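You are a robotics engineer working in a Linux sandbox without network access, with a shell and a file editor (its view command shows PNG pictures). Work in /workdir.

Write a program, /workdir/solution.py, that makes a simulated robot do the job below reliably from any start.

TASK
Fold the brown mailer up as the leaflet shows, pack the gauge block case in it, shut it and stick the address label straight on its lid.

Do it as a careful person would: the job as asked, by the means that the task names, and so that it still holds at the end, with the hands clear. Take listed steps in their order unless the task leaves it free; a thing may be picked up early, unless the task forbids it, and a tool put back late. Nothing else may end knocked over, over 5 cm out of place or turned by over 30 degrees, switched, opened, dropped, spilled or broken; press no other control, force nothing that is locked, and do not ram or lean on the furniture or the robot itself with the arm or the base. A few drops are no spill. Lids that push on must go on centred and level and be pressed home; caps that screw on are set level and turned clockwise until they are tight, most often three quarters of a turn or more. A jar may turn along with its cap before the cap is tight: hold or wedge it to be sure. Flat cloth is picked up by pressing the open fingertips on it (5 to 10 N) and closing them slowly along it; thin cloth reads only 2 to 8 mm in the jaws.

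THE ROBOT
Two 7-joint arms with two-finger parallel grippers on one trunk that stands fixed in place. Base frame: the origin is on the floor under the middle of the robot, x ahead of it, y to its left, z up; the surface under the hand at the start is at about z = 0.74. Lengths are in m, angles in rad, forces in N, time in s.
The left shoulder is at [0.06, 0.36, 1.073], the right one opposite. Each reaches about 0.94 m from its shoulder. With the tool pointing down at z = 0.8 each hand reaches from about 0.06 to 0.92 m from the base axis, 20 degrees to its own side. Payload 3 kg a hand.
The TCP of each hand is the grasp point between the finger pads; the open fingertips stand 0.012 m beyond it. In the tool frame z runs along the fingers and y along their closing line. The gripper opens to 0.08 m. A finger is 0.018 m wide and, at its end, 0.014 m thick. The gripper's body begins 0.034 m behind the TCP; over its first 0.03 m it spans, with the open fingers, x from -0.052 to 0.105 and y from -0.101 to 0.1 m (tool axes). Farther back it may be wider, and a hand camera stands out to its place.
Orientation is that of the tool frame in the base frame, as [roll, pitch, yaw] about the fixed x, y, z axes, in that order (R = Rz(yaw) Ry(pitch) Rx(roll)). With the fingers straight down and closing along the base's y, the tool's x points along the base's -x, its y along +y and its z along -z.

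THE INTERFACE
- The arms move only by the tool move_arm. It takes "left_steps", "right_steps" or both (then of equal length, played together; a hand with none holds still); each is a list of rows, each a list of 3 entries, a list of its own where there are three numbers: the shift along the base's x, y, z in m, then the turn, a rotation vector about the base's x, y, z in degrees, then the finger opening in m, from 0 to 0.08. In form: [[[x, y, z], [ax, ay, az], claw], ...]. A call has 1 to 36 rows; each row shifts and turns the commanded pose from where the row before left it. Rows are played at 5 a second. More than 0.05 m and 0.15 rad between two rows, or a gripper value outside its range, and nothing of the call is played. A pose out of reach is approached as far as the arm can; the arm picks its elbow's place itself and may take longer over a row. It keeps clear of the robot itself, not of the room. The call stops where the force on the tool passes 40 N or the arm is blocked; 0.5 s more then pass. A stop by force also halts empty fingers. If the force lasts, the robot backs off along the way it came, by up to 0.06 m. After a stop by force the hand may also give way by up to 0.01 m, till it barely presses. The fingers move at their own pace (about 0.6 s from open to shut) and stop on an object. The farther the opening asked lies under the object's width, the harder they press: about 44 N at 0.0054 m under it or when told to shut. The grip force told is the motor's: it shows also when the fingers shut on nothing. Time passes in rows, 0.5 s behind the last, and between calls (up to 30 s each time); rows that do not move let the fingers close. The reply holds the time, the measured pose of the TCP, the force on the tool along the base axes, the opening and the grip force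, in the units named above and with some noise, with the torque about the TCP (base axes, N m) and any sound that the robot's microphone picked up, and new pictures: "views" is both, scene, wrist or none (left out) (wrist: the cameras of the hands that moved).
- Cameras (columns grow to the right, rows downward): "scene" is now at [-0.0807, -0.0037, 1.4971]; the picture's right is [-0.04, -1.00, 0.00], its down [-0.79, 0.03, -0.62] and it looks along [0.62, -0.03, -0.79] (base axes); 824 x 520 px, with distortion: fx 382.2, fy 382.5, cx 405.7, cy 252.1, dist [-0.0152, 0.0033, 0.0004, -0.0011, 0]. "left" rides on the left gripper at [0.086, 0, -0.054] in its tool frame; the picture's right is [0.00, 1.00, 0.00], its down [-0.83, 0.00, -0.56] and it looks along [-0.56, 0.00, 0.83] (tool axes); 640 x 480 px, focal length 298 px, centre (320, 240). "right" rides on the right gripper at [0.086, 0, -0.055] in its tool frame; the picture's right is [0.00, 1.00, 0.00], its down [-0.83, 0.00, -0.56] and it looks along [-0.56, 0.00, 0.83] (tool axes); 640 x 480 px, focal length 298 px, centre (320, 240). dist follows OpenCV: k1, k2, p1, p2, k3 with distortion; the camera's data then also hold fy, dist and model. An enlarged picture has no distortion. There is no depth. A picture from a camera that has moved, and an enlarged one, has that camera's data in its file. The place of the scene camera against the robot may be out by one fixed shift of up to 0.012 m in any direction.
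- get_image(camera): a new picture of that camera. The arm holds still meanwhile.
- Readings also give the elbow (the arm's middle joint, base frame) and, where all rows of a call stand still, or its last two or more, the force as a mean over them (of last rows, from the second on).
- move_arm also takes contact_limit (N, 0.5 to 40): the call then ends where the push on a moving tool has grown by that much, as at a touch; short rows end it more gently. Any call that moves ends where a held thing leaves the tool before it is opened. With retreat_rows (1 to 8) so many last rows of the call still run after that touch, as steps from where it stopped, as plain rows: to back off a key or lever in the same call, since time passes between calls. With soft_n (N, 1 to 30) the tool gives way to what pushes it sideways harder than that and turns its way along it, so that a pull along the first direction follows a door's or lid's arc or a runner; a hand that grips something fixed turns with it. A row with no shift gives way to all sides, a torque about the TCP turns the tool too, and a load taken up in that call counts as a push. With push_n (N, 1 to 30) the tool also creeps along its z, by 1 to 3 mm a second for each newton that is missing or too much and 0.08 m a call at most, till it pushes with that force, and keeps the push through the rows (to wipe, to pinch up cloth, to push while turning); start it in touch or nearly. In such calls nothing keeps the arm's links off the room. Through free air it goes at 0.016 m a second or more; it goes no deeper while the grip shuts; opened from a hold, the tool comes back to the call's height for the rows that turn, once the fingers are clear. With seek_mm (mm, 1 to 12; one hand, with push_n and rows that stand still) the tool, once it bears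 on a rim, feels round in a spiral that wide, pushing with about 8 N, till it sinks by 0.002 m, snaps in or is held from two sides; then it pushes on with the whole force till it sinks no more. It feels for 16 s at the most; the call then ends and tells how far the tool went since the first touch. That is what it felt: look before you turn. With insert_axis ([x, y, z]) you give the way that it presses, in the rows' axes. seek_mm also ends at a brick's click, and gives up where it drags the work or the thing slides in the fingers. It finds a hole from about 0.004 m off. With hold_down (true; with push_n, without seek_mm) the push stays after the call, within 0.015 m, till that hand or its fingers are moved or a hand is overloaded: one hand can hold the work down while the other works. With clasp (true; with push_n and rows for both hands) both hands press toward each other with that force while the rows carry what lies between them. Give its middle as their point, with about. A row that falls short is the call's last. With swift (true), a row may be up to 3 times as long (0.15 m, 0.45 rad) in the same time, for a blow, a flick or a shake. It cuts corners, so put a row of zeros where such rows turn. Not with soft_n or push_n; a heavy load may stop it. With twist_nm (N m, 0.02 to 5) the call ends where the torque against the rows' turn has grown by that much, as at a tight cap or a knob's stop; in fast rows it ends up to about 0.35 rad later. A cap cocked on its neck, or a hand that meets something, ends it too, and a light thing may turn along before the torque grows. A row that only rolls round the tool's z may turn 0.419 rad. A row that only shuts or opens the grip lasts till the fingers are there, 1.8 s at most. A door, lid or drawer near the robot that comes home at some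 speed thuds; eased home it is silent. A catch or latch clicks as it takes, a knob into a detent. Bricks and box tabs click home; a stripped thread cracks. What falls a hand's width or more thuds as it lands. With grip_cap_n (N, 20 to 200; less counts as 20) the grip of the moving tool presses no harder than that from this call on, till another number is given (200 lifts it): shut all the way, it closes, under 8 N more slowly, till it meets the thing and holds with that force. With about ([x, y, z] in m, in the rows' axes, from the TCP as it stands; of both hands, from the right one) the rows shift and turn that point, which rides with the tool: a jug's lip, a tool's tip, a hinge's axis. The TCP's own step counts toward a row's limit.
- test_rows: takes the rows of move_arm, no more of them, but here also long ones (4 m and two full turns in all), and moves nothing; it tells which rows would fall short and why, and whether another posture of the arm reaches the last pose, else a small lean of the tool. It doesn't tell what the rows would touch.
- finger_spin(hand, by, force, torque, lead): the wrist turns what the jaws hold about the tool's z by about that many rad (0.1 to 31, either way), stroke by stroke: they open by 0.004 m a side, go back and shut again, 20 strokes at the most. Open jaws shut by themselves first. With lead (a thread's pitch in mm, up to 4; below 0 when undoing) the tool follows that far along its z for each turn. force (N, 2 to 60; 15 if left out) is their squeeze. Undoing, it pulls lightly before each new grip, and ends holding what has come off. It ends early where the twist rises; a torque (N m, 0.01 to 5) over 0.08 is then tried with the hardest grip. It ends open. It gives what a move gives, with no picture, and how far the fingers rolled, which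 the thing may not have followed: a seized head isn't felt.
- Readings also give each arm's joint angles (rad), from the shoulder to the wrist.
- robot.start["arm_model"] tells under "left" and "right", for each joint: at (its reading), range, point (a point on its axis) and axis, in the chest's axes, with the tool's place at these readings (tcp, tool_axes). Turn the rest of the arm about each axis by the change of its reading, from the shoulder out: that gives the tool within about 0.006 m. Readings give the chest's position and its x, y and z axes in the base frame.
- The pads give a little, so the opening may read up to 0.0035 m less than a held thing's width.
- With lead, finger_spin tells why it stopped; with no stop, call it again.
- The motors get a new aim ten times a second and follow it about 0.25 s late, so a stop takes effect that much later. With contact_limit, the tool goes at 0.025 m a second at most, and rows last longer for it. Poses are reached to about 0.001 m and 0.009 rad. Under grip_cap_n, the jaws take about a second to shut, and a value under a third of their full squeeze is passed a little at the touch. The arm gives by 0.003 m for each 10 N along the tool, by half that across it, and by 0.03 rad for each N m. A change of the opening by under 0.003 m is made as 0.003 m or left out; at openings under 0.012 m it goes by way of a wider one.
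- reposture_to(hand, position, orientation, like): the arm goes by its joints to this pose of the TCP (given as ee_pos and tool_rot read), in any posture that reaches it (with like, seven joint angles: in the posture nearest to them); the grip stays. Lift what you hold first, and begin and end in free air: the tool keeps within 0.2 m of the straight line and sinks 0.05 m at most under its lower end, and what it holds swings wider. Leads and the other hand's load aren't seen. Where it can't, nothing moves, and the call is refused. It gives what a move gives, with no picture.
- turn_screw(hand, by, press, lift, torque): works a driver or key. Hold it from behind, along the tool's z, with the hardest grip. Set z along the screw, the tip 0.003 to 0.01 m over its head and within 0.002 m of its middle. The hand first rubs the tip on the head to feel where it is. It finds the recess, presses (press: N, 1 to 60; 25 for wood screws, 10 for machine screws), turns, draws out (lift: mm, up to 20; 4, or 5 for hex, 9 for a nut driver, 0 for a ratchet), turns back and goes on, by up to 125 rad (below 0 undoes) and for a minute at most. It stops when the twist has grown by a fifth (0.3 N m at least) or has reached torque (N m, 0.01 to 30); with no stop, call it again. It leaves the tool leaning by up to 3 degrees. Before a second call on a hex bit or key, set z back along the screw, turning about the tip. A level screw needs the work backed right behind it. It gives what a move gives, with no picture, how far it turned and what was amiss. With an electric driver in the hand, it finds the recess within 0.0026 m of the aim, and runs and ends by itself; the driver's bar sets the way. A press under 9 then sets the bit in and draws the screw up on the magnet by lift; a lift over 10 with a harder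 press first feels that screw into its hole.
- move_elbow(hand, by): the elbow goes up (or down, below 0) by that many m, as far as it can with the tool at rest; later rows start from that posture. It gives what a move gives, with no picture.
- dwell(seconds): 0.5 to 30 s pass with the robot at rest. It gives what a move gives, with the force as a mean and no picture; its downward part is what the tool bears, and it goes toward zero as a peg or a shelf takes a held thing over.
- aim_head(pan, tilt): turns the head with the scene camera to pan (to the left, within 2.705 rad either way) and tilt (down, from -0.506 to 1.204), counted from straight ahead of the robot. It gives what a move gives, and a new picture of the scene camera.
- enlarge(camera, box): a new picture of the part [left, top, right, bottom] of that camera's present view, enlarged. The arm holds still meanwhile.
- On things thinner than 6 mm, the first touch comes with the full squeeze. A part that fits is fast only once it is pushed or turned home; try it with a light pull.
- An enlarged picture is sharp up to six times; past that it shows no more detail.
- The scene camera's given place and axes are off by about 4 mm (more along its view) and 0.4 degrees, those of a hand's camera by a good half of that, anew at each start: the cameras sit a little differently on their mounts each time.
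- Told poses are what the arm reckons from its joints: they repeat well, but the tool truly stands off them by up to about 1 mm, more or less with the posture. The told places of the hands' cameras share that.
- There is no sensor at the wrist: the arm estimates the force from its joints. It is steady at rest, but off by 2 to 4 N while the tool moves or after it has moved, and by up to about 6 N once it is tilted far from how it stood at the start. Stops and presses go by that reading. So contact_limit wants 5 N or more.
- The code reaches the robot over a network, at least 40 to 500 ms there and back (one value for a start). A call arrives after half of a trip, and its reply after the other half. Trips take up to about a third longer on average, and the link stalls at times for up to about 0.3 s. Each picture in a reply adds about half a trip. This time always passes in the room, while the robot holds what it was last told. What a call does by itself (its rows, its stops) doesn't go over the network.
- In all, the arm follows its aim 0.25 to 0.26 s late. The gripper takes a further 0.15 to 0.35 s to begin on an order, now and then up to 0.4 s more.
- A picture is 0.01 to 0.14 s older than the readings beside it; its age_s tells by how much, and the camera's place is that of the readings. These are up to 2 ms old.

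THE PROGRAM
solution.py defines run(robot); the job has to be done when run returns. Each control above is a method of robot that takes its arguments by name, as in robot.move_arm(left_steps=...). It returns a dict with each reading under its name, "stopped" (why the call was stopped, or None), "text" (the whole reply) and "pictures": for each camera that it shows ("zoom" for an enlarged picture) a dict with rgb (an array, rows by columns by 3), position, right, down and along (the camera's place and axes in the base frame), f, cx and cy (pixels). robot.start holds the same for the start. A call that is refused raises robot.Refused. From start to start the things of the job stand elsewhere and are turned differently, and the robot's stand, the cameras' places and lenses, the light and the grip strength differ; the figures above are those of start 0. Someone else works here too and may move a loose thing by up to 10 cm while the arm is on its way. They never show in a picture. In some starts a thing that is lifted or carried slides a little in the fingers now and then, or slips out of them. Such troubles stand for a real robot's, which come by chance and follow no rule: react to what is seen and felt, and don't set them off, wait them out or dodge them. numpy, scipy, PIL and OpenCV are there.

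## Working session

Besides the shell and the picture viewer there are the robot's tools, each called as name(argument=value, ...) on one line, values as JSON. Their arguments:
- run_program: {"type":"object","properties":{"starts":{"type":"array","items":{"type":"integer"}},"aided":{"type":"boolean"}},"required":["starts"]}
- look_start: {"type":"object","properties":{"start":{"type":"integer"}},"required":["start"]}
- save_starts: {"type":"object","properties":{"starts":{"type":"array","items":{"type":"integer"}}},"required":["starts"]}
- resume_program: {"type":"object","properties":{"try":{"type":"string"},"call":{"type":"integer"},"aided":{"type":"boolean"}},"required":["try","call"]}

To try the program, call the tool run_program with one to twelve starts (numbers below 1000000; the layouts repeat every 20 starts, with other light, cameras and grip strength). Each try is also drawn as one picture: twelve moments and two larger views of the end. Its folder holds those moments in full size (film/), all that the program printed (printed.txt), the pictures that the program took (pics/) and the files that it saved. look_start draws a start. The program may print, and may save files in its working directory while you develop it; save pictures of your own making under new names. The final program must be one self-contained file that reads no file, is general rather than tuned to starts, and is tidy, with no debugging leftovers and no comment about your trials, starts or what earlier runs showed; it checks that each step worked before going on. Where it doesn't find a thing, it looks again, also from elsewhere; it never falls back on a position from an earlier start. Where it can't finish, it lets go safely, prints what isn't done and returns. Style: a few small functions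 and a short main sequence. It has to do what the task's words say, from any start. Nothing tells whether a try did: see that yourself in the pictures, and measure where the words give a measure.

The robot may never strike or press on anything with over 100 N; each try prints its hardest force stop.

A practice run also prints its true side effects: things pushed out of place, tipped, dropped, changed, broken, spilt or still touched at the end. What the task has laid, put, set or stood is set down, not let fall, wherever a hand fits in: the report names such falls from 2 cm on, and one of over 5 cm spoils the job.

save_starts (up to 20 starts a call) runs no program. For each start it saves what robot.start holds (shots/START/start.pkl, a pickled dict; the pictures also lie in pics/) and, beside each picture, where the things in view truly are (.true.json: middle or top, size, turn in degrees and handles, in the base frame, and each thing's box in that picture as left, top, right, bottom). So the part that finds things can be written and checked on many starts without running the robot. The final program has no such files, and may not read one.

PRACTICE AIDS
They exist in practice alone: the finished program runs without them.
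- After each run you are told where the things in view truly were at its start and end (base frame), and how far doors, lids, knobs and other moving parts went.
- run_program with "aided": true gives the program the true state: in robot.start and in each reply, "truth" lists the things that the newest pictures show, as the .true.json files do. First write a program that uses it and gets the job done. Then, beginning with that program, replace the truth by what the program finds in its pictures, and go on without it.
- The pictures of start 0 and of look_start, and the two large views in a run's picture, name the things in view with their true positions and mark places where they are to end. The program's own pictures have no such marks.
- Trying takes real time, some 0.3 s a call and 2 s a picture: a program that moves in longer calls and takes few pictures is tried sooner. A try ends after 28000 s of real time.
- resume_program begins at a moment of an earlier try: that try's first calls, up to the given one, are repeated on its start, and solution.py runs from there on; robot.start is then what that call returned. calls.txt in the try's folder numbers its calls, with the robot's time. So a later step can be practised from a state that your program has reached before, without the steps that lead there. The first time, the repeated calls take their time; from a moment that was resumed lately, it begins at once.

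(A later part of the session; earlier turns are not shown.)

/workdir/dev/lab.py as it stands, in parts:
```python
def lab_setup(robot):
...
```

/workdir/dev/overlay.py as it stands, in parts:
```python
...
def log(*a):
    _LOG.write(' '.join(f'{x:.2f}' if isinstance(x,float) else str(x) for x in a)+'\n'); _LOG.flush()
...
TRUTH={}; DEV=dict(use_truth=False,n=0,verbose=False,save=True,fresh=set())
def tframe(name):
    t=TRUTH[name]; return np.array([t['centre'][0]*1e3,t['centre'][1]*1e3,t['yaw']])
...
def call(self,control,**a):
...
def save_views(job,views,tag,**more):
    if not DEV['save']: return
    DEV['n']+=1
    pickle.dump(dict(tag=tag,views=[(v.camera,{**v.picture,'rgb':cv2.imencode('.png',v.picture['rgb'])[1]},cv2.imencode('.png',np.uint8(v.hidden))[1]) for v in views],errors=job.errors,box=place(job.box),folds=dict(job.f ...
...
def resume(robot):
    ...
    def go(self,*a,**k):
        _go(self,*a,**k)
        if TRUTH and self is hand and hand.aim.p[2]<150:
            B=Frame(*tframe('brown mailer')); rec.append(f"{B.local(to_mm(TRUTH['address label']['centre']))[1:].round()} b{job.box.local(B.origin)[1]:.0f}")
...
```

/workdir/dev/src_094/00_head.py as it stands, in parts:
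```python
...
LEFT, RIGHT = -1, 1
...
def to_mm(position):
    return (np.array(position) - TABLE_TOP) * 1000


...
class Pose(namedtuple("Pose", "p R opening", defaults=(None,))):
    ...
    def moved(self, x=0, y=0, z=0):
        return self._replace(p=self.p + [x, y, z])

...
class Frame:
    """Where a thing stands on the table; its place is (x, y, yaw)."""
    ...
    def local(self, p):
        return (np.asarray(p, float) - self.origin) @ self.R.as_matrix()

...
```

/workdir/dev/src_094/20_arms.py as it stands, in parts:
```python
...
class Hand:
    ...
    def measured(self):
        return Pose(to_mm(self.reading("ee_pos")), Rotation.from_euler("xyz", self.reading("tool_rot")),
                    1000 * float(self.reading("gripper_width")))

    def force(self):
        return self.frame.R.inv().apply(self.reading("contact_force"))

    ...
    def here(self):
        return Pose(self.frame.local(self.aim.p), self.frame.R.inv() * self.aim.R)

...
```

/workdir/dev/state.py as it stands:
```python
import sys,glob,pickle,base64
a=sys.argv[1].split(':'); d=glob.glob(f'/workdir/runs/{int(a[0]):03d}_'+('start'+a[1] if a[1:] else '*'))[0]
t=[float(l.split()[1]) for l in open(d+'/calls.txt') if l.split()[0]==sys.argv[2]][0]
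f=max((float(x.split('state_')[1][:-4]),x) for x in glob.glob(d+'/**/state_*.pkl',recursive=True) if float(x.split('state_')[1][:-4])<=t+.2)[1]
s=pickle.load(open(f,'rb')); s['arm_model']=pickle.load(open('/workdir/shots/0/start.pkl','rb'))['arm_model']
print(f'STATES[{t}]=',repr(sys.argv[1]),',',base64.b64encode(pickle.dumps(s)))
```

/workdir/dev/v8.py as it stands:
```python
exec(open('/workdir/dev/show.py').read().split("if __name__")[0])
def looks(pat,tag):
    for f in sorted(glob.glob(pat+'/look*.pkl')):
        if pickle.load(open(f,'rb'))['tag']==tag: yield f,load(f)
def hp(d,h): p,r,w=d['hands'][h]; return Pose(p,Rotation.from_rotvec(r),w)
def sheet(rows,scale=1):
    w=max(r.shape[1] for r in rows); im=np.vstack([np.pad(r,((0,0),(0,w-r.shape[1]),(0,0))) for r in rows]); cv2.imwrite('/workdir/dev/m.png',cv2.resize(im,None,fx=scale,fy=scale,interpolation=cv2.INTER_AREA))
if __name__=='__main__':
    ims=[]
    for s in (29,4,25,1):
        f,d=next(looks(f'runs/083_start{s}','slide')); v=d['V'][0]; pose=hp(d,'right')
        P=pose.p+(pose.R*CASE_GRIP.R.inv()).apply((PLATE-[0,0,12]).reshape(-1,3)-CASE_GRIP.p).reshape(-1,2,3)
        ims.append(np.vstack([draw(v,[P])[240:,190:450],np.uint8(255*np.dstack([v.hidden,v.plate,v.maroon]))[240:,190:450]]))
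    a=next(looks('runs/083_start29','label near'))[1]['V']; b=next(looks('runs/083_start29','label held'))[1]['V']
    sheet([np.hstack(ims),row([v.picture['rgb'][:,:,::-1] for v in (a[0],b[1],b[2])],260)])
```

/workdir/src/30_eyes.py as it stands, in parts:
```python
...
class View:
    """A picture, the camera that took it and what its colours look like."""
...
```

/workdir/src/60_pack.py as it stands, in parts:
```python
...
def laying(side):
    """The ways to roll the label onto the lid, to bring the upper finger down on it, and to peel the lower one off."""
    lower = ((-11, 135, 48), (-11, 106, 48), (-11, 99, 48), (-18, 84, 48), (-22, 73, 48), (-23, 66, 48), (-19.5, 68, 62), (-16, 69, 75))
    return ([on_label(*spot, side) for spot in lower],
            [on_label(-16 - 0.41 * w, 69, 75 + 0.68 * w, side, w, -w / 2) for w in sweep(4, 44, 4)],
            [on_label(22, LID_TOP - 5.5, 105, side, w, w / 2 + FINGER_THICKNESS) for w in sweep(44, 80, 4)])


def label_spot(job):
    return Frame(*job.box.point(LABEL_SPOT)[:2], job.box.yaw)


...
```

```bash
cd /workdir; cat src/70_main.py; cat dev/lab.py; cat dev/mk.sh; cat dev/b.sh
```

```text
# ---------------------------------------------------------------- the job

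Step = namedtuple("Step", "words action folds slack check", defaults=({}, 0, lambda job: True))
STEPS = [
    Step("raise the front wall", raise_front, {"front": 46}, 20),
    Step("crease the front wall", crease_front, {"front": 89, "left front ear": -22, "right front ear": -22}, 12),
    Step("raise the back wall", crack_back, {"floor": 0, "back": 19}, 6),
    Step("crease the back wall", crease_back, {"floor": 0, "back": 88, "left back ear": -15, "right back ear": -15}, 12),
    *[Step(f"fold the {HANDS[side]} {name} ear", partial(fold_ear, side=side, end=end), {f"{HANDS[side]} {name} ear": 89}, 15)
      for side in (RIGHT, LEFT) for name, end in (("back", 1), ("front", -1))],
    *[Step(f"roll the {name} wall", partial(roll_side, side=side), {f"{name} wall": 90, f"{name} rim": 85, f"{name} liner": 95}, 10,
           lambda job, side=side: job.clicked[side] >= 2) for side, name in HANDS.items()],
    *[Step(f"fold the {HANDS[side]} wing", partial(fold_wing, side=side), {f"{HANDS[side]} wing": 91}, 10) for side in (RIGHT, LEFT)],
    Step("pack the case", pack_case, check=case_in_tray),
    Step("centre the case", centre_case, check=case_centred),
    Step("fold the tuck flap", fold_tuck, {"lid": 0, "tuck": 63}, 12),
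    Step("shut the lid", shut_lid, {"lid": 90, "tuck": 84}, 12, lambda job: job.folds["lid"] > 84),
    Step("stick the label on", stick_label, check=label_on_lid),
    Step("press the label down", press_label, {"lid": 90}, 6, label_straight),
]


def withdraw(job):
    """Lets go of the card and takes the hands away, the one that was at work first."""
    for hand in sorted(job.hands.values(), key=lambda hand: hand is not job.link.mover) * 2:
        with suppress(Trouble):
            if hand.aim.p[2] < HOVER - 5:
                hand.go(hand.here.moved(z=3), step=2, yielding=True)
                hand.jaws(0 if hand.laden else max(hand.aim.opening, 60), 3, yielding=True, grip_cap_n=200)
                hand.go(hand.here.backed(50), step=10, yielding=True)
            hand.park()


def went_through(job, words, action):
    """Whether the action ran to its end; if not, the hands are taken away."""
    try:
        action(job)
        return True
    except Trouble as trouble:
        print(f"Trying to {words}: {trouble}")
        if isinstance(trouble, OutOfReach):
            job.shunned.append(job.box.place)
        withdraw(job)
        return False


def attempt(job, step):
    """Does a step and looks whether it worked; if not, does it again."""
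    job.shunned.clear()
    for _ in range(5):
        went_through(job, step.words, step.action)
        if not any(went_through(job, "find the mailer", partial(Job.look, expected=step.folds)) for _ in range(2)):
            raise Trouble("the mailer is not to be seen")
        if all(job.folds[name] > angle - step.slack for name, angle in step.folds.items() if angle > 0) and step.check(job):
            return
    raise Trouble(f"every try to {step.words} failed")


def get_ready(job):
    for pan, tilt in ((0, 0.88), (0.12, 0.82), (-0.12, 0.82), (0, 0.94)):
        with suppress(Trouble):
            return job.survey(pan, tilt)
    raise Trouble("the mailer, the case and the label are not all to be seen")


def run(robot):
    job, remaining = Job(robot), list(STEPS)
    try:
        get_ready(job)
        while remaining:
            attempt(job, remaining[0])
            remaining.pop(0)
        print("The mailer is folded, packed, shut and labelled.")
    except Trouble as trouble:
        print(f"Stopping, because {trouble}. Not done: {', '.join(step.words for step in remaining)}.")
    withdraw(job)

def lab_setup(robot):
    job=resume(robot); hand,other=job.hands[LEFT],job.hands[RIGHT]; hand.frame=label_spot(job); hand.laden=True; DEV['held']=['address label']
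    side=RIGHT if hand.here.R.apply([1,0,0])[0]>0 else LEFT
    p=Pose(np.array([175,5,95.]),tool(0,0,42),80); other.prepare(job.box,[p]); other.descend(p)
    V=[]
    def shot(tag):
        v=View('right',job.link.call('enlarge',camera='right',box=[200,110,440,290])['pictures']['zoom'],job.errors); V.append(v)
        B=Frame(*tframe('brown mailer')); log(tag,B.local(to_mm(TRUTH['address label']['centre'])),TRUTH['address label'].get('tilt'),hand.force(),round(hand.measured().opening,1))
    return job,hand,side,V,shot
#!/bin/bash
# mk.sh [run:start call]...: solution.py = sources + overlay + stdin; embeds the states saved at or before those calls (picked by clock in resume)
cd /workdir; { cat src/*.py dev/overlay.py; echo "STATES={}"; while [ -n "$1" ]; do python3 dev/state.py $1 $2; shift; shift; done; cat -; } > solution.py; python3 -m py_compile solution.py
#!/bin/bash
# b.sh run starts...: digest
r=$1; shift; /workdir/dev/bad.sh $r ${W:-140} "$@" | grep -v "MOVED\|JUMP\|slide\|label on lid\|: moved\|fold tuck flap: L=\|^#[0-9]* fold .* wing: .LW=9[0-5] err \[[^]]*\] \(L.W9.-[0-9]* \)*F" | awk '{k=$0; gsub(/#[0-9]+/,"",k); if(k!=p) print; p=k}'
```

```bash
cd /workdir; cat dev/overlay.py; grep -n "" runs/095_start127/calls.txt | sed -n 664,682p | cut -c1-200
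```

```text
# ======== development overlay
import builtins, pickle, base64, traceback
np.set_printoptions(precision=1,suppress=True,linewidth=220)
_LOG=open('log.txt','w')
def log(*a):
    _LOG.write(' '.join(f'{x:.2f}' if isinstance(x,float) else str(x) for x in a)+'\n'); _LOG.flush()
def print(*a): log("PRINT",*[str(x)[:110] for x in a])
NAMES={'front':'front wall','back':'back wall','lid':'lid','tuck':'tuck flap'}
for _n in('left','right'):
    NAMES.update({f'{_n} back ear':f'{_n} back ear',f'{_n} front ear':f'{_n} front ear',f'{_n} wall':f'{_n} outer wall',f'{_n} rim':f'{_n} wall top',f'{_n} liner':f'{_n} inner wall',f'{_n} wing':f'{_n} lid wing'})
def short(n): return ''.join(w[0] for w in NAMES[n].split()).upper()
TRUTH={}; DEV=dict(use_truth=False,n=0,verbose=False,save=True,fresh=set())
def tframe(name):
    t=TRUTH[name]; return np.array([t['centre'][0]*1e3,t['centre'][1]*1e3,t['yaw']])
def tfolds(): return {k:TRUTH['brown mailer '+v]['now'] for k,v in NAMES.items() if 'brown mailer '+v in TRUTH}
def fstr(f,keys=None): return ' '.join(f'{short(k)}={f[k]:.0f}' for k in (keys or NAMES) if k in f and (keys or abs(f[k])>1.5))
def place(F): return np.r_[F.origin[:2],F.yaw]
def dpl(a,b,m=360): d=a-b; d[2]=(d[2]+m/2)%m-m/2; return d
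def note(st):
    DEV['fresh']={t['name'] for t in st.get('truth') or []}
    for t in st.get('truth') or []:
        if sum(u['name']==t['name'] for u in st['truth'])>1 or t['name']=='setting ring': continue
        o=TRUTH.get(t['name'])
        if o and 'centre' in t and not t['name'].startswith('brown mailer') and np.linalg.norm(np.subtract(o['centre'],t['centre']))>.004 and t['name'] not in DEV.get('held',()):
            log(f"@{st['clock']} MOVED",t['name'],o['centre'],o.get('yaw'),'->',t['centre'],t.get('yaw'),t.get('tilt'),st['left_ee_pos'],st['right_ee_pos'])
        if o and t['name']=='brown mailer' and np.linalg.norm(np.subtract(o['centre'],t['centre']))>.008 and min(st[h+'_ee_pos'][2] for h in('left','right'))>.81:
            log(f"@{st['clock']} BOX JUMP",o['centre'],o['yaw'],'->',t['centre'],t['yaw'],st['left_ee_pos'],st['right_ee_pos'])
        TRUTH[t['name']]=t
_call=Link.call
def call(self,control,**a):
    st=_call(self,control,**a); note(st)
    for l in st.get('text','').split('\n'):
        if l and not l.startswith(('clock','left_','right_','chest','head','left joints','right joints','stopped: None','taken','stops so far','truth','hardest press')) and 'times; it has' not in l: log(f"@{st['clock']} >>",l.replace('approached as far as the arm can','').replace('; the commanded pose is now the measured one','').replace('the force on the tool passed its limit','force').split('(the readings')[0][:130])
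    if control=='move_arm':
        for h in self.hands.values():
            f=np.linalg.norm(h.reading('contact_force'))
            if f>DEV.get('fmax',(0,))[0]: DEV['fmax']=(round(float(f)),h.name,f"@{st['clock']}")
        if DEV['verbose']: log(f"  @{st['clock']}",*[x for h in self.hands.values() if h.name+'_steps' in a for x in(h.name[0],h.frame.local(h.measured().p),'f',h.force(),'w',round(h.measured().opening,1))],fstr(tfolds(),DEV.get('show')),tframe('brown mailer') if TRUTH else '')
    return st
Link.call=call
_postures=Hand.postures
def postures(self,*a):
    q,e=_postures(self,*a); DEV['ease']=e[0]; return q,e
Hand.postures=postures
_site=better_site
def better_site(job,*a):
    r=_site(job,*a)
    if r is not None and DEV.get('sites'): log('   site',DEV.get('step'),job.box.place,'->',r,*DEV.pop('merits',()))
    return r
_prepare=Hand.prepare
def prepare(self,frame,path,out=0):
    try: _prepare(self,frame,path,out)
    finally:
        if DEV.get('ease',1)<0.3: log('   ease',DEV.get('step'),self.name,float(DEV['ease']),len(path))
Hand.prepare=prepare
_feel=Hand.feel_table
def feel(self,pose):
    r=_feel(self,pose)
    if abs(r-0.3)>0.8: log('   table',self.name,float(r),self.force())
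    return r
Hand.feel_table=feel
def save_views(job,views,tag,**more):
    if not DEV['save']: return
    DEV['n']+=1
    pickle.dump(dict(tag=tag,views=[(v.camera,{**v.picture,'rgb':cv2.imencode('.png',v.picture['rgb'])[1]},cv2.imencode('.png',np.uint8(v.hidden))[1]) for v in views],errors=job.errors,box=place(job.box),folds=dict(job.folds),truth=dict(TRUTH),tfolds=tfolds(),fresh=DEV['fresh'],clock=job.link.state['clock'],**more),open(f"look{DEV['n']:02d}.pkl",'wb'))
def save_state(job):
    pickle.dump(dict(errors=job.errors,folds=job.folds,frames={k:place(getattr(job,k)) for k in('box','case','label')},room=(job.room.edge,job.room.slant,cv2.imencode('.png',np.uint8(job.room.heights/10))[1].tobytes(),job.room.left),openings={s:h.aim.opening for s,h in job.hands.items()}),open(f"state_{job.link.state['clock']}.pkl",'wb'))
def resume(robot):
    DEV['which'],blob=STATES[min(STATES,key=lambda t:abs(t-robot.start['clock']))]
    d=pickle.loads(base64.b64decode(blob)); robot.start.setdefault('arm_model',d['arm_model']); job=Job(robot); note(robot.start)
    job.errors.update(d['errors']); job.folds=d['folds']
    for k,v in d['frames'].items(): setattr(job,k,Frame(*v))
    job.room=Room.__new__(Room); job.room.left=(*d['room'],job.label.origin[1]+65)[3]; job.room.edge,job.room.slant=d['room'][:2]; job.room.heights=10.*cv2.imdecode(np.frombuffer(d['room'][2],np.uint8),0)
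    for h in job.hands.values():
        h.frame=job.box
        if h.aim.opening<6: h.aim=h.aim.opened(0)
    job.scene=job.view('scene'); return job
def snap(job,tag,centre=(0,0,40),r=130,hands=()):
    save_views(job,[job.zoom(job.box.point(centre),r),*[job.view(h) for h in hands]],tag,hands=hands_of(job))
def step(words): return next(s for s in STEPS if words in s.words)
_cal=Job.calibrate
def calibrate(self,views):
    save_views(self,[self.scene,*views],'calibrate'); _cal(self,views)
    log('calibrated',*[np.round(e,2).tolist() for e in self.errors.values()],'box err',dpl(place(self.box),tframe('brown mailer')) if TRUTH else '')
Job.calibrate=calibrate
_views=Job.views
def views(self):
    v=_views(self); DEV['views']=v; return v
Job.views=views
_look=Job.look
_fit=fit_mailer
def fit_mailer(views,place,folds,expected):
    r=_fit(views,place,folds,expected); DEV['share']=float(r[2])
    if r[2]<.55:
        log('   low share',*r[::2],fstr(r[1]))
        if TRUTH and DEV['use_truth'] and TRUTH['brown mailer']['centre'][2]<.76: return tframe('brown mailer'),{**r[1],**tfolds()},1
    return r
def look(self,expected={}):
    changed=expected
    before=dict(self.folds); b0=place(self.box); DEV['views']=None
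    try: r=_look(self,changed)
    finally:
        if DEV['views']: save_views(self,DEV['views'],DEV.get('step',''),changed=dict(changed),before=before,box0=b0)
    keys=[k for k in changed if k in NAMES]
    if TRUTH:
        tf=tfolds(); e=dpl(place(self.box),tframe('brown mailer')); bad=[k for k in tf if abs(self.folds[k]-tf[k])>7 and 'rim' not in k and 'liner' not in k]
        msg=f"@{self.link.state['clock']} {DEV.get('step','')}: {fstr(tf,keys) if keys else 'moved'}",'err',e,*[f'{short(k)}{tf[k]:.0f}{self.folds[k]-tf[k]:+.0f}' for k in bad],*([DEV['share']] if DEV['share']<.7 else []),'F',DEV.pop('fmax',(0,))[0]
        if keys or bad or np.abs(e).max()>2.5 or 'label' in msg[0] or 'case' in msg[0]: log(*msg)
        if DEV['use_truth'] and (bad or np.abs(e).max()>4): log('   OVERRIDE'); self.box=Frame(*tframe('brown mailer')); self.folds.update(tf)
    else: log(f"@{self.link.state['clock']} {DEV.get('step','')}:",place(self.box),fstr(self.folds,keys) if keys else 'moved',DEV['share'],'F',DEV.pop('fmax',(0,))[0])
    save_state(self); return r
Job.look=look
_locate=Job.locate
def locate(self,thing,*a):
    F=_locate(self,thing,*a); log('located',thing.name,place(F),'err',dpl(place(F),tframe(thing.name),180) if thing.name in TRUTH else ''); return F
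Job.locate=locate
_handiest=handiest
def handiest(options,clearance):
    r=_handiest(options,clearance)
    if DEV.get('step','')[:4] in('stic',) and r[2]<.4: log('   handiest',r[0].name,[i for i,o in enumerate(options) if o[1] is r[1]],float(r[2]))
    return r
_cage=cage
def cage(job,frames):
    r=_cage(job,frames); return r
def steps(job,todo):
    for s in todo:
        DEV['step']=s.words.replace('the ',''); DEV['held']={'pack':['gauge block case'],'stic':['address label']}.get(s.words[:4],[])
        try:
            attempt(job,s)
        except Trouble as e: log('GAVE UP',s.words,e); return 1
        except Exception: log(f"@{job.link.state['clock']} FAILED",DEV['step'],fstr(tfolds()),traceback.format_exc(-3)); return 1
_withdraw=withdraw
def withdraw(job):
    log('   at',*[f'{f.name}:{f.lineno}' for f in traceback.extract_tb(__import__('sys').exc_info()[2])[1:-2]],fstr(tfolds()),tframe('brown mailer') if TRUTH else '',*[x for h in job.hands.values() for x in (job.box.local(h.measured().p),h.force())]); _withdraw(job)
def hands_of(job): return {h.name:(h.measured().p,h.measured().R.as_rotvec(),h.measured().opening) for h in job.hands.values()}
def inhand(job,tag,hand):
    t=TRUTH.get('address label'); m=hand.measured()
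    if t: log('   ',tag,hand.name,m.R.inv().apply(to_mm(t['centre'])-m.p),t.get('yaw'),round(hand.frame.yaw),t.get('tilt'),'w',m.opening)
_recognise=Job.recognise
def recognise(self,thing,frame,hand):
    _view=Job.view; V=[]; Job.view=lambda s,c:(V.append(_view(s,c)),V[-1])[1]
    try: _recognise(self,thing,frame,hand)
    finally: Job.view=_view; save_views(self,V,'recognise '+thing.name,frame=frame.place)
Job.recognise=recognise
_lol=label_on_lid
def label_on_lid(job):
    _zoom=Job.zoom; V=[]; Job.zoom=lambda s,*a:(V.append(_zoom(s,*a)),V[-1])[1]
    try: F=_lol(job)
    finally: Job.zoom=_zoom
    save_views(job,V,'label on lid')
    log('   label on lid',F and (job.box.local(F.origin)[:2],round(F.yaw-job.box.yaw,1))); END(job); return F
_free=free_case
def free_case(job,w):
    r=_free(job,w); log('   drag',float(w),r); return r
_confirm=Job.confirm
def confirm(self,view):
    save_views(self,[view],'confirm '+DEV.get('step',''),hands=hands_of(self))
    for h in self.hands.values():
        if h.laden: inhand(self,'label',h)
    m=outline_match(view,map(self.box.point,self.shape().values()))
    if m<.7: log('   confirm',DEV.get('step'),float(m))
    _confirm(self,view)
Job.confirm=confirm
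_slide=grip_slide
def grip_slide(view,hand):
    job=DEV['job']; save_views(job,[view],'slide',hands=hands_of(job)); t=TRUTH.get('gauge block case'); m=hand.measured()
    try: r=_slide(view,hand)
    except Trouble: r=None; raise
    finally: log('   slide',r,'true',t and (m.R*CASE_GRIP.R.inv()).inv().apply(to_mm(t['centre'])-m.p)+CASE_GRIP.p,t and t['tilt'])
    return r
_init=Job.__init__
def init(self,robot): _init(self,robot); DEV['job']=self; note(robot.start)
Job.__init__=init
def END(job):
    if not TRUTH: return
    B=Frame(*tframe('brown mailer'))
    log('END',*[x for n in('address label','gauge block case') for x in (n[:5],B.local(to_mm(TRUTH[n]['centre'])),dpl(tframe(n),B.place,180)[2],TRUTH[n].get('tilt'))],fstr(tfolds(),['lid','tuck','front','back']))
_follow=Job.follow_case
def follow_case(self):
    o=self.case; _follow(self)
    if np.abs(dpl(place(o),place(self.case),180)).max()>4: log('   followed',place(o),'->',place(self.case),'err',dpl(place(self.case),tframe('gauge block case'),180) if TRUTH else '')
Job.follow_case=follow_case
_lay=lay_label
def lay_label(job,hand,side):
    _go=Hand.go; rec=[]
    def go(self,*a,**k):
        _go(self,*a,**k)
        if TRUTH and self is hand and hand.aim.p[2]<150:
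            B=Frame(*tframe('brown mailer')); rec.append(f"{B.local(to_mm(TRUTH['address label']['centre']))[1:].round()} b{job.box.local(B.origin)[1]:.0f}")
    Hand.go=go
    try: _lay(job,hand,side)
    finally: Hand.go=_go; log('   lay',*rec)
_edge=case_on_edge
def case_on_edge(job):
    r=_edge(job); log('   on edge',r and r.place,job.case.place,TRUTH.get('gauge block case')); return r
_tip=tip_over
def tip_over(job,case):
    DEV['verbose']=True; DEV['show']=['lid']
    try: _tip(job,case)
    finally: DEV['verbose']=False; log('   tipped',TRUTH.get('gauge block case'))
664:664 1265.5 s reposture_to
665:665 1266.5 s move_arm
666:666 1268.7 s reposture_to
667:667 1269.7 s move_arm
668:668 1272.2 s reposture_to
669:669 1274.5 s move_arm
670:670 1274.7 s get_image
671:671 1276.0 s move_arm
672:672 1281.2 s move_arm
673:673 1284.3 s move_arm
674:674 1286.0 s move_arm
675:675 1289.2 s move_arm
676:676 1291.1 s move_arm
677:677 1292.1 s move_arm
678:678 1294.4 s reposture_to
679:679 1295.4 s move_arm
680:680 1296.3 s reposture_to
681:681 1296.5 s enlarge
682:682 1297.0 s get_image
```

```bash
cd /workdir; cat src/20_arms.py
```

```text
# ---------------------------------------------------------------- moving

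class Link:
    """The robot, its latest readings and its two hands."""

    def __init__(self, robot):
        self.robot, self.state, self.clicks = robot, robot.start, 0
        self.mover = None
        self.hands = {side: Hand(self, side) for side in HANDS}

    def call(self, control, **arguments):
        try:
            self.state = {**self.state, **getattr(self.robot, control)(**arguments)}
        except self.robot.Refused as refusal:
            raise OutOfReach(f"{control} was refused: {refusal}") from None
        self.clicks += sum(line.count("click") for line in self.state["text"].splitlines() if "heard" in line)
        return self.state

    def wait(self, seconds):
        self.call("dwell", seconds=seconds)

    def play(self, paths, step=40, yielding=False, **options):
        """Moves the hands together through their poses, by at most step mm a row.

        With yielding, card that gives way between the fingers does not end the move.
        """
        plans = {hand: hand.plan(poses, step) for hand, poses in paths.items()}
        done, length, self.mover = 0, max(map(len, plans.values())), next(iter(plans))
        while done < length:
            rows = {f"{hand.name}_steps": [hand.row(plan[min(k, len(plan) - 1)]) for k in range(done, length)[:36]]
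                    for hand, plan in plans.items()}
            try:
                reply = self.call("move_arm", **rows, **options)
                for line in reply["text"].splitlines():
                    if "out of reach" in line:
                        raise OutOfReach(line)
                if reply["stopped"]:
                    raise Trouble(reply["stopped"])
                done += 36
            except Trouble as trouble:
                plans = {hand: plans.get(hand, [hand.aim]) for hand in self.hands.values()}
                self.wait(0.5)
                for hand in plans:
                    hand.aim = hand.measured().opened(hand.aim.opening)
                if not (yielding and "left the tool" in str(trouble)):
                    raise
                done += max(int(re.search(r"row (\d+)", str(trouble))[1]) - 1, 1)


class Hand:
    """One arm. Its poses are given in the frame that it was last prepared for."""

    def __init__(self, link, side):
        self.link, self.side, self.name = link, side, HANDS[side]
        self.model = link.robot.start["arm_model"][self.name]
        self.frame, self.aim, self.laden = Frame(), self.measured(), False

    def reading(self, name):
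        return np.array(self.link.state[f"{self.name}_{name}"])

    def measured(self):
        return Pose(to_mm(self.reading("ee_pos")), Rotation.from_euler("xyz", self.reading("tool_rot")),
                    1000 * float(self.reading("gripper_width")))

    def force(self):
        return self.frame.R.inv().apply(self.reading("contact_force"))

    @property
    def here(self):
        return Pose(self.frame.local(self.aim.p), self.frame.R.inv() * self.aim.R)

    def plan(self, poses, step):
        """The way through these poses in the base frame, one pose a row."""
        plan = [self.aim]
        for pose in poses:
            opening = min(plan[-1].opening if pose.opening is None else pose.opening, 80)
            plan += between(plan[-1], self.frame.pose(pose.opened(opening)), step, 0.12)
        return plan[1:]

    def row(self, pose):
        last, self.aim = self.aim, pose
        return [((pose.p - last.p) / 1000).tolist(), (pose.R * last.R.inv()).as_rotvec(degrees=True).tolist(),
                float(pose.opening) / 1000]

    def go(self, *poses, step=40, **options):
        self.link.play({self: poses}, step, **options)

    def jaws(self, opening, rows=2, **options):
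        self.go(*[self.here.opened(opening)] * rows, **options)

    def chain(self, angles):
        """For each set of joint angles: TCP and elbow (m, base frame), tool axes and Jacobian."""
        matrix, shift = np.tile(np.eye(3), (len(angles), 1, 1)), np.tile(self.link.state["chest position"], (len(angles), 1))
        joints, axes = [], []
        for angle, point, axis in zip((angles - self.model["at"]).T, self.model["point"], self.model["axis"]):
            joints.append(matrix @ point + shift)
            axes.append(matrix @ axis)
            cross, angle = np.cross(np.eye(3), axis), angle[:, None, None]
            matrix = matrix @ (np.eye(3) + np.sin(angle) * cross + (1 - np.cos(angle)) * (cross @ cross))
            shift = joints[-1] - matrix @ point
        tcp, joints, axes = matrix @ self.model["tcp"] + shift, np.stack(joints, 1), np.stack(axes, 1)
        jacobian = np.concatenate([np.cross(axes, tcp[:, None] - joints), axes], 2).transpose(0, 2, 1)
        return tcp, joints[:, 3], matrix @ np.transpose(self.model["tool_axes"]), jacobian

    def steer(self, angles, turns, origins, pose, damping=1e-5):
        """One step toward the pose in each frame, as the arm would take it, and how easy it is there (1 is ample)."""
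        tcp, elbow, axes, jacobian = self.chain(angles)
        shift, wanted = (turns @ pose.p + origins) / 1000 + TABLE_TOP - tcp, turns @ pose.R.as_matrix()
        miss = np.c_[shift, np.cross(axes, wanted, axis=1).sum(2) / 2]
        inverse = np.linalg.inv(jacobian @ jacobian.transpose(0, 2, 1) + damping * np.eye(6))
        change = (jacobian.transpose(0, 2, 1) @ (inverse @ miss[..., None]))[..., 0]
        low, high = np.transpose(self.model["range"])
        ease = np.min([np.minimum(angles - low, high - angles).min(1) / 0.3, np.trace(inverse, axis1=1, axis2=2) ** -0.5 / 0.06,
                       (-self.side * elbow[:, 1] - 0.2) / 0.15, (elbow[:, 2] - 1.0) / 0.1, (2.95 - angles[:, 3]) / 0.3,
                       2 - np.linalg.norm(shift, axis=1) / 0.01 - np.linalg.norm(wanted - axes, axis=(1, 2)) / 0.08], axis=0)
        return angles + change / np.maximum(1, np.abs(change).max(1, keepdims=True) / 0.3), ease

    def postures(self, places, path, fineness=2):
        """For the path at each place: the joint angles from which it is followed most easily, and that ease."""
        seeds = np.array([[-0.2 - 1.2 * out, 0.3 + 1.2 * out, 0.4 + 1.2 * out, 2.4, wrist, 1, spin]
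                          for out in sweep(0, 1, 0.125) for spin in (-2.8, -1.5, 0, 1.4)
                          for wrist in (-1.5 * out, -2.6, 2.5)[:3 if len(places) == 1 else 1]])
        spots, angles = np.repeat(places, len(seeds), 0), np.tile(seeds, (len(places), 1))
        frames = Rotation.from_rotvec(np.outer(np.radians(spots[:, 2]), UP)).as_matrix(), spots * [1, 1, 0]
        for damping in [1e-3] * 15 + [1e-5] * 5:
            angles, ease = self.steer(angles, *frames, path[0], damping)
        first = angles
        for start, end in zip(path, path[1:]):
            for pose in between(start, end, 50 / fineness, 0.2 / fineness):
                angles, now = self.steer(self.steer(angles, *frames, pose)[0], *frames, pose)
                ease = np.minimum(ease, now)
        merit = np.minimum(ease, 1.2) - 0.01 * np.abs(first - self.reading("joint angles")).sum(1)
        best = merit.reshape(len(places), -1).argmax(1) + len(seeds) * np.arange(len(places))
        return first[best], ease[best]

    def prepare(self, frame, path, out=0):
        """Brings the hand high over the path's start (and out to its side), ready to follow the path."""
        self.rise()
        self.frame = frame
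        hover = path[0].raised(HOVER).moved(x=self.side * out)
        angles, _ = self.postures([frame.place], [hover, path[0].raised(HOVER), *path])
        self.jaws(path[0].opening, 1)
        goal = frame.pose(hover)
        self.link.call("reposture_to", hand=self.name, position=(goal.p / 1000 + TABLE_TOP).tolist(),
                       orientation=goal.R.as_euler("xyz").tolist(), like=angles[0].tolist())
        self.aim = self.measured().opened(path[0].opening)

    def park(self, x=400, y=None):
        """Goes up and out to the hand's own side, the camera looking back inward."""
        outward, spot = -90 * self.side, np.array([x, -480 * self.side if y is None else y, 300])
        self.prepare(Frame(), [Pose(spot, tool(outward, outward, 20), 0 if self.laden else 80)])

    def rise(self):
        """Goes straight up; at the limits of its reach the hand gives way toward an easier place."""
        easy = self.frame.local([480, -300 * self.side, HOVER])
        for share in (0, 0.15, 0.4):
            if self.aim.p[2] < HOVER - 5:
                with suppress(OutOfReach):
                    top = self.here.raised(HOVER)
                    self.go(top.moved(*share * (easy - top.p)), step=30)

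    def descend(self, pose):
        self.go(pose.raised(self.here.p[2]), pose)

    def reach(self, pose):
        """Comes down and then in along the fingers."""
        self.descend(pose.backed(60))
        self.go(pose, step=15)

    def press(self, pose, force, drag=(0, 0)):
        """Holds down what the fingertips just touch in this pose, pulling it sideways with drag (N)."""
        self.descend(pose.moved(z=4))
        self.go(pose.moved(z=2), step=1)
        free = self.force()
        self.go(pose.moved(z=-3), step=1)
        for _ in range(4):
            excess = self.force() - free - [-drag[0], -drag[1], force]
            if abs(excess[2]) < 2:
                return
            self.go(self.here.moved(*np.clip(0.28 * excess, -4, 4)), step=1)
        if excess[2] < -force / 2:
            raise Trouble("there is nothing under the fingers")

    def feel_table(self, pose):
        """By how much the table lies above the fingertips in this pose; -2 beyond its edge."""
        self.descend(pose.moved(z=5))
        self.go(pose.moved(z=3), step=1)
        free = self.force()
        self.go(pose.moved(z=-3), step=0.7)
        return self.measured().p[2] - pose.p[2] if (self.force() - free)[2] > 3 else -2

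    def pinch(self, pose, sink):
        """Takes an upright piece of card and leans on it a little."""
        self.reach(pose)
        self.jaws(0)
        if not 0.5 < self.measured().opening < 8:
            raise Trouble("the card is not between the fingers")
        self.go(self.here.moved(z=-sink), step=1)

    def let_go(self, sink):
        self.go(self.here.moved(z=sink))
        self.jaws(30)
        self.go(self.here.backed(60), step=15)
```

```bash
cd /workdir; { cat dev/lab.py; cat <<'E'
def run(robot):
    job,hand,side,V,shot=lab_setup(robot)
    lower,spread,peel=laying(side)
    def sh(tag):
        v=View('right',job.link.call('enlarge',camera='right',box=[170,230,470,430])['pictures']['zoom'],job.errors); V.append(v)
        B=Frame(*tframe('brown mailer')); log(tag,B.local(to_mm(TRUTH['address label']['centre'])),TRUTH['address label'].get('tilt'),hand.force(),round(hand.measured().opening,1))
    hand.go(lower[1], step=15)
    hand.go(*lower[2:], step=3)
    hand.laden = False
    B=Frame(*tframe('brown mailer')); log('low',B.local(to_mm(TRUTH['address label']['centre'])))
    hand.go(*spread, spread[-1], yielding=True)
    sh('spread')
    hand.go(peel[0], step=1.5, yielding=True)
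    sh('p0')
    hand.go(*peel, peel[-1], peel[-1].moved(y=-2, z=12), yielding=True)
    sh('end')
    save_views(job,V,'lay')
E
} | dev/mk.sh 95:127 670; grep -n "lay \|label" runs/095_start127/log.txt | tail -8 | cut -c1-220; cat runs/099_start127/log.txt | cut -c1-150 | tail -16
```

```text
29:located address label [ 688.   149.7 -104. ] err [2.  1.7 0. ]
30:    label left [-2.3 -3.1 41. ] -73.00 -73 52 w 0.30
31:   lay [  2. 113.] b-0 [ 3. 83.] b-0 [ 7. 65.] b-1 [13. 51.] b-1 [13. 50.] b-1 [14. 50.] b0
32:@1296.3 stick label on: moved err [ 0.5 -0.   0.2] F 19
33:   label on lid (array([19.2, 10.7]), np.float64(-1.3))
35:   confirm press label down 0.68
36:@1342.4 press label down: L=92 err [0.6 0.1 0.2] F 9
37:   label on lid (array([19.1, 10.7]), np.float64(-1.3))
-1
l1 [21.2  0.8 83. ] 52 [-0.2 -1.  -0.8] 0.30
l2 [21.1  4.  80. ] 45 [-1.2 -2.1 -0.1] 0.30
l3 [21.8  2.8 72. ] 30 [-1.  -1.6 -0.2] 0.30
l4 [20.9 -0.1 66. ] 19 [-1.1 -2.6 -1.3] 0.30
l5 [21.8 -0.4 63. ] 10 [-0.3 -1.9 -0.7] 0.30
l6 [21.5  1.4 64. ] 9 [-0.6 -0.2 -0.1] 0.30
l7 [21.8  5.5 66. ] 9 [ 0.1 -1.2  1.2] 0.30
s0 [21.5  4.6 66. ] 11 [ 0.7 -0.6  1.1] 8.60
s2 [21.8  2.4 67. ] 26 [ 0.   1.4 -0.7] 20.50
s5 [21.5 -4.9 50. ] 2 [-0.5  0.8  0.1] 44.60
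p0 [21.5 -4.9 50. ] 3 [-2.5 -0.2  9.4] 44.20
end [21.9 -3.9 50. ] 3 [ 1.3  1.4 -1.6] 79.90
```

resume_program(try="095_start127", call=670, aided=true)

```text
start 127: the program ran to its end; ended at 1296 s after 12 calls; force stops 0; side effects: none; picture: runs/100_start127/film.png
truly, at the start (base frame, m): brown mailer middle [0.562, -0.181, 0.741], turned -77.0 degrees; gauge block case middle [0.733, -0.317, 0.752], turned 11.0 degrees; brown mailer inside top [0.566, -0.18, 0.743], turned -77.0 degrees; address label middle [0.686, 0.148, 0.815], turned -104.0 degrees; square plug gauge middle [0.524, -0.507, 0.786], turned -90.0 degrees; small round plug gauge middle [0.58, -0.507, 0.786], turned -90.0 degrees; brown mailer right front ear middle [0.512, -0.302, 0.741], turned to -0.0 degrees (shut 90.0, open 0.0); brown mailer right inner wall middle [0.599, -0.345, 0.741], turned to 0.0 degrees (shut 90.0, open 0.0); brown mailer right wall top middle [0.593, -0.318, 0.741], turned to 0.0 degrees (shut 90.0, open 0.0); brown mailer right outer wall middle [0.587, -0.291, 0.741], turned to -0.0 degrees (shut 90.0, open 0.0); triangle plug gauge middle [0.636, -0.507, 0.786], turned -90.0 degrees; brown mailer front wall middle [0.487, -0.198, 0.741], turned to 0.0 degrees (shut 90.0, open 0.0); gauge holder middle [0.608, -0.507, 0.748], turned -90.0 degrees; brown mailer right back ear middle [0.659, -0.269, 0.741], turned to 0.0 degrees (shut 90.0, open 0.0); large round plug gauge middle [0.692, -0.507, 0.786], turned -90.0 degrees; brown mailer back wall middle [0.637, -0.164, 0.741], turned to -0.0 degrees (shut 90.0, open 0.0)
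truly, at the end (base frame, m): brown mailer middle [0.479, -0.007, 0.741], turned -74.0 degrees; brown mailer inside top [0.483, -0.006, 0.743], turned -74.0 degrees; address label middle [0.482, -0.027, 0.79], turned -74.0 degrees; brown mailer lid middle [0.479, -0.007, 0.788], turned to 91.4 degrees (shut 90.0, open 0.0); brown mailer tuck flap middle [0.431, -0.022, 0.765], turned to 88.0 degrees (shut 90.0, open 0.0); brown mailer front wall middle [0.428, -0.022, 0.766], turned to 89.3 degrees (shut 90.0, open 0.0); brown mailer right wall top middle [0.503, -0.089, 0.791], turned to 80.6 degrees (shut 90.0, open 0.0); brown mailer right lid wing middle [0.501, -0.081, 0.77], turned to 92.0 degrees (shut 90.0, open 0.0); brown mailer right front ear middle [0.474, -0.098, 0.765], turned to 89.4 degrees (shut 90.0, open 0.0); brown mailer right inner wall middle [0.502, -0.086, 0.767], turned to 98.5 degrees (shut 90.0, open 0.0); brown mailer right outer wall middle [0.504, -0.092, 0.766], turned to 89.5 degrees (shut 90.0, open 0.0); brown mailer back wall middle [0.529, 0.007, 0.766], turned to 91.3 degrees (shut 90.0, open 0.0); brown mailer left wall top middle [0.455, 0.074, 0.791], turned to 79.3 degrees (shut 90.0, open 0.0); brown mailer left lid wing middle [0.457, 0.066, 0.77], turned to 90.2 degrees (shut 90.0, open 0.0); brown mailer left inner wall middle [0.456, 0.071, 0.768], turned to 99.8 degrees (shut 90.0, open 0.0); brown mailer left outer wall middle [0.454, 0.077, 0.766], turned to 89.5 degrees (shut 90.0, open 0.0)
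truly, parts that move: brown mailer right front ear turns from 90 (shut) to 0 (open) degrees: -0 at the start, -0 to 89.4 on the way, 89.4 at the end; brown mailer right inner wall turns from 90 (shut) to 0 (open) degrees: 0 at the start, 0 to 98.5 on the way, 98.5 at the end; brown mailer right wall top turns from 90 (shut) to 0 (open) degrees: 0 at the start, 0 to 80.6 on the way, 80.6 at the end; brown mailer right outer wall turns from 90 (shut) to 0 (open) degrees: -0 at the start, -0 to 89.5 on the way, 89.5 at the end; brown mailer front wall turns from 90 (shut) to 0 (open) degrees: 0 at the start, 0 to 89.3 on the way, 89.3 at the end; brown mailer right back ear turns from 90 (shut) to 0 (open) degrees: 0 at the start, 0 to 0 on the way, 0 at the end; brown mailer back wall turns from 90 (shut) to 0 (open) degrees: -0 at the start, -0 to 91.5 on the way, 91.3 at the end; brown mailer lid turns from 90 (shut) to 0 (open) degrees: 91.1 at the start, 91.1 to 91.5 on the way, 91.4 at the end
```

```bash
cd /workdir; cat runs/100_start127/log.txt | cut -c1-150; cat dev/v26.py; python3 dev/v26.py runs/100_start127
```

```text
low [20.1  7.5 65. ]
spread [19.6 -0.8 60. ] 7 [ 1.  -0.2 -0.3] 43.60
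p0 [19.6 -0.8 59. ] 1 [-2.3 -1.2  9.6] 43.60
end [20.1 -2.6 50. ] 3 [ 0.4  0.6 -0.2] 79.90
exec(open('/workdir/dev/v8.py').read().split("if __name__=='__main__':\n    ims")[0])
f,d=next(looks(sys.argv[1],'lay')); ims=[v.picture['rgb'][:,:,::-1] for v in d['V']]
sheet([row(ims[k:k+4],290) for k in range(0,len(ims),4)])
```

View /workdir/dev/m.png

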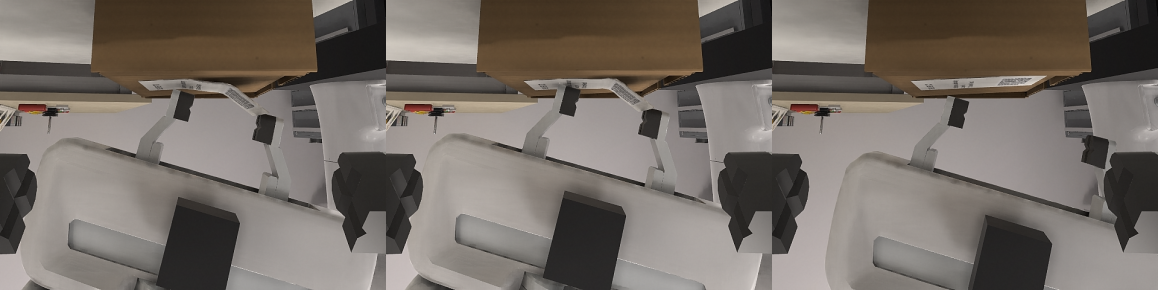

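```bash
cd /workdir; grep -n "^LABEL\|LID_TOP *=\|LID_TOP,\|_LABEL =" src/*.py | head; cat > dev/lab2.py <<'E'
def lab2(robot):
    job=resume(robot); hand=job.hands[LEFT]; hand.frame=label_spot(job); hand.laden=True; DEV['held']=['address label']
    side=RIGHT if hand.here.R.apply([1,0,0])[0]>0 else LEFT
    def sh(tag):
        B=Frame(*tframe('brown mailer')); log(tag,B.local(to_mm(TRUTH['address label']['centre'])),TRUTH['address label'].get('tilt'),hand.force(),round(hand.measured().opening,1),job.link.state['clock'])
    return job,hand,side,sh
E
{ cat dev/lab2.py; cat <<'E'
def run(robot):
    job,hand,side,sh=lab2(robot)
    lower,spread,peel=laying(side)
    hand.go(lower[1], step=15); sh('l1')
    hand.go(*lower[2:], step=3); sh('low')
    hand.laden = False
    hand.go(*spread, spread[-1], yielding=True)
    sh('spread')
    hand.go(peel[0], step=1.5, yielding=True)
    sh('p0')
    hand.go(*peel, peel[-1], peel[-1].moved(y=-2, z=12), yielding=True)
    sh('end')
E
} | dev/mk.sh 95:127 670
```

```text
src/10_model.py:92:LID_TOP, FEEDER_TOP = 52.6, 75
src/10_model.py:94:LABEL = block(60, 80, FEEDER_TOP, FEEDER_TOP + 0.3)
src/45_job.py:11:WAITING_LABEL = Thing("address label", [LABEL], [
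src/45_job.py:15:STUCK_LABEL = Thing("address label", [LABEL + [0, 0, LID_TOP - FEEDER_TOP]], [
src/60_pack.py:4:LABEL_SPOT = np.array([19, -5, 0])
```

resume_program(try="095_start127", call=670, aided=true)

```text
start 127: the program ran to its end; ended at 1290 s after 6 calls; force stops 0; side effects: none; picture: runs/101_start127/film.png
truly, at the start (base frame, m): brown mailer middle [0.562, -0.181, 0.741], turned -77.0 degrees; gauge block case middle [0.733, -0.317, 0.752], turned 11.0 degrees; brown mailer inside top [0.566, -0.18, 0.743], turned -77.0 degrees; address label middle [0.686, 0.148, 0.815], turned -104.0 degrees; square plug gauge middle [0.524, -0.507, 0.786], turned -90.0 degrees; small round plug gauge middle [0.58, -0.507, 0.786], turned -90.0 degrees; brown mailer right front ear middle [0.512, -0.302, 0.741], turned to -0.0 degrees (shut 90.0, open 0.0); brown mailer right inner wall middle [0.599, -0.345, 0.741], turned to 0.0 degrees (shut 90.0, open 0.0); brown mailer right wall top middle [0.593, -0.318, 0.741], turned to 0.0 degrees (shut 90.0, open 0.0); brown mailer right outer wall middle [0.587, -0.291, 0.741], turned to -0.0 degrees (shut 90.0, open 0.0); triangle plug gauge middle [0.636, -0.507, 0.786], turned -90.0 degrees; brown mailer front wall middle [0.487, -0.198, 0.741], turned to 0.0 degrees (shut 90.0, open 0.0); gauge holder middle [0.608, -0.507, 0.748], turned -90.0 degrees; brown mailer right back ear middle [0.659, -0.269, 0.741], turned to 0.0 degrees (shut 90.0, open 0.0); large round plug gauge middle [0.692, -0.507, 0.786], turned -90.0 degrees; brown mailer back wall middle [0.637, -0.164, 0.741], turned to -0.0 degrees (shut 90.0, open 0.0)
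truly, at the end (base frame, m): brown mailer middle [0.48, -0.007, 0.741], turned -72.0 degrees; brown mailer inside top [0.483, -0.006, 0.743], turned -72.0 degrees; address label middle [0.484, -0.028, 0.79], turned -73.0 degrees; brown mailer lid middle [0.48, -0.007, 0.788], turned to 91.4 degrees (shut 90.0, open 0.0); brown mailer front wall middle [0.429, -0.024, 0.766], turned to 89.3 degrees (shut 90.0, open 0.0); brown mailer tuck flap middle [0.432, -0.023, 0.765], turned to 88.0 degrees (shut 90.0, open 0.0); brown mailer right wall top middle [0.506, -0.088, 0.791], turned to 80.5 degrees (shut 90.0, open 0.0); brown mailer right lid wing middle [0.503, -0.08, 0.77], turned to 92.0 degrees (shut 90.0, open 0.0); brown mailer right front ear middle [0.477, -0.097, 0.765], turned to 89.4 degrees (shut 90.0, open 0.0); brown mailer right inner wall middle [0.505, -0.085, 0.768], turned to 98.5 degrees (shut 90.0, open 0.0); brown mailer right outer wall middle [0.507, -0.091, 0.766], turned to 89.5 degrees (shut 90.0, open 0.0); brown mailer back wall middle [0.529, 0.009, 0.766], turned to 91.2 degrees (shut 90.0, open 0.0); brown mailer left wall top middle [0.453, 0.074, 0.791], turned to 79.5 degrees (shut 90.0, open 0.0); brown mailer left lid wing middle [0.456, 0.066, 0.77], turned to 90.2 degrees (shut 90.0, open 0.0); brown mailer left inner wall middle [0.454, 0.07, 0.768], turned to 99.6 degrees (shut 90.0, open 0.0); brown mailer left outer wall middle [0.452, 0.077, 0.766], turned to 89.5 degrees (shut 90.0, open 0.0)
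truly, parts that move: brown mailer right front ear turns from 90 (shut) to 0 (open) degrees: -0 at the start, -0 to 89.4 on the way, 89.4 at the end; brown mailer right inner wall turns from 90 (shut) to 0 (open) degrees: 0 at the start, 0 to 98.5 on the way, 98.5 at the end; brown mailer right wall top turns from 90 (shut) to 0 (open) degrees: 0 at the start, 0 to 80.5 on the way, 80.5 at the end; brown mailer right outer wall turns from 90 (shut) to 0 (open) degrees: -0 at the start, -0 to 89.5 on the way, 89.5 at the end; brown mailer front wall turns from 90 (shut) to 0 (open) degrees: 0 at the start, 0 to 89.3 on the way, 89.3 at the end; brown mailer right back ear turns from 90 (shut) to 0 (open) degrees: 0 at the start, 0 to 0 on the way, 0 at the end; brown mailer back wall turns from 90 (shut) to 0 (open) degrees: -0 at the start, -0 to 91.5 on the way, 91.2 at the end; brown mailer lid turns from 90 (shut) to 0 (open) degrees: 91.1 at the start, 91.1 to 91.5 on the way, 91.4 at the end
```

```bash
cd /workdir; cat runs/101_start127/log.txt | cut -c1-150
```

```text
l1 [21.2  0.8 84. ] 52 [-0.6 -2.6 -1.8] 0.30 1276.40
low [21.   7.2 65. ] 8 [ 1.3 -0.5 -0.6] 0.30 1281.60
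spread [21.5  1.8 66. ] 23 [ 0.8  1.8 -0.5] 43.60 1284.80
p0 [21.5  1.8 63. ] 21 [-1.9  1.1  8.6] 43.20 1286.50
end [21.2 -2.7 50. ] 3 [ 0.6 -0.4  0.7] 79.50 1289.60
```

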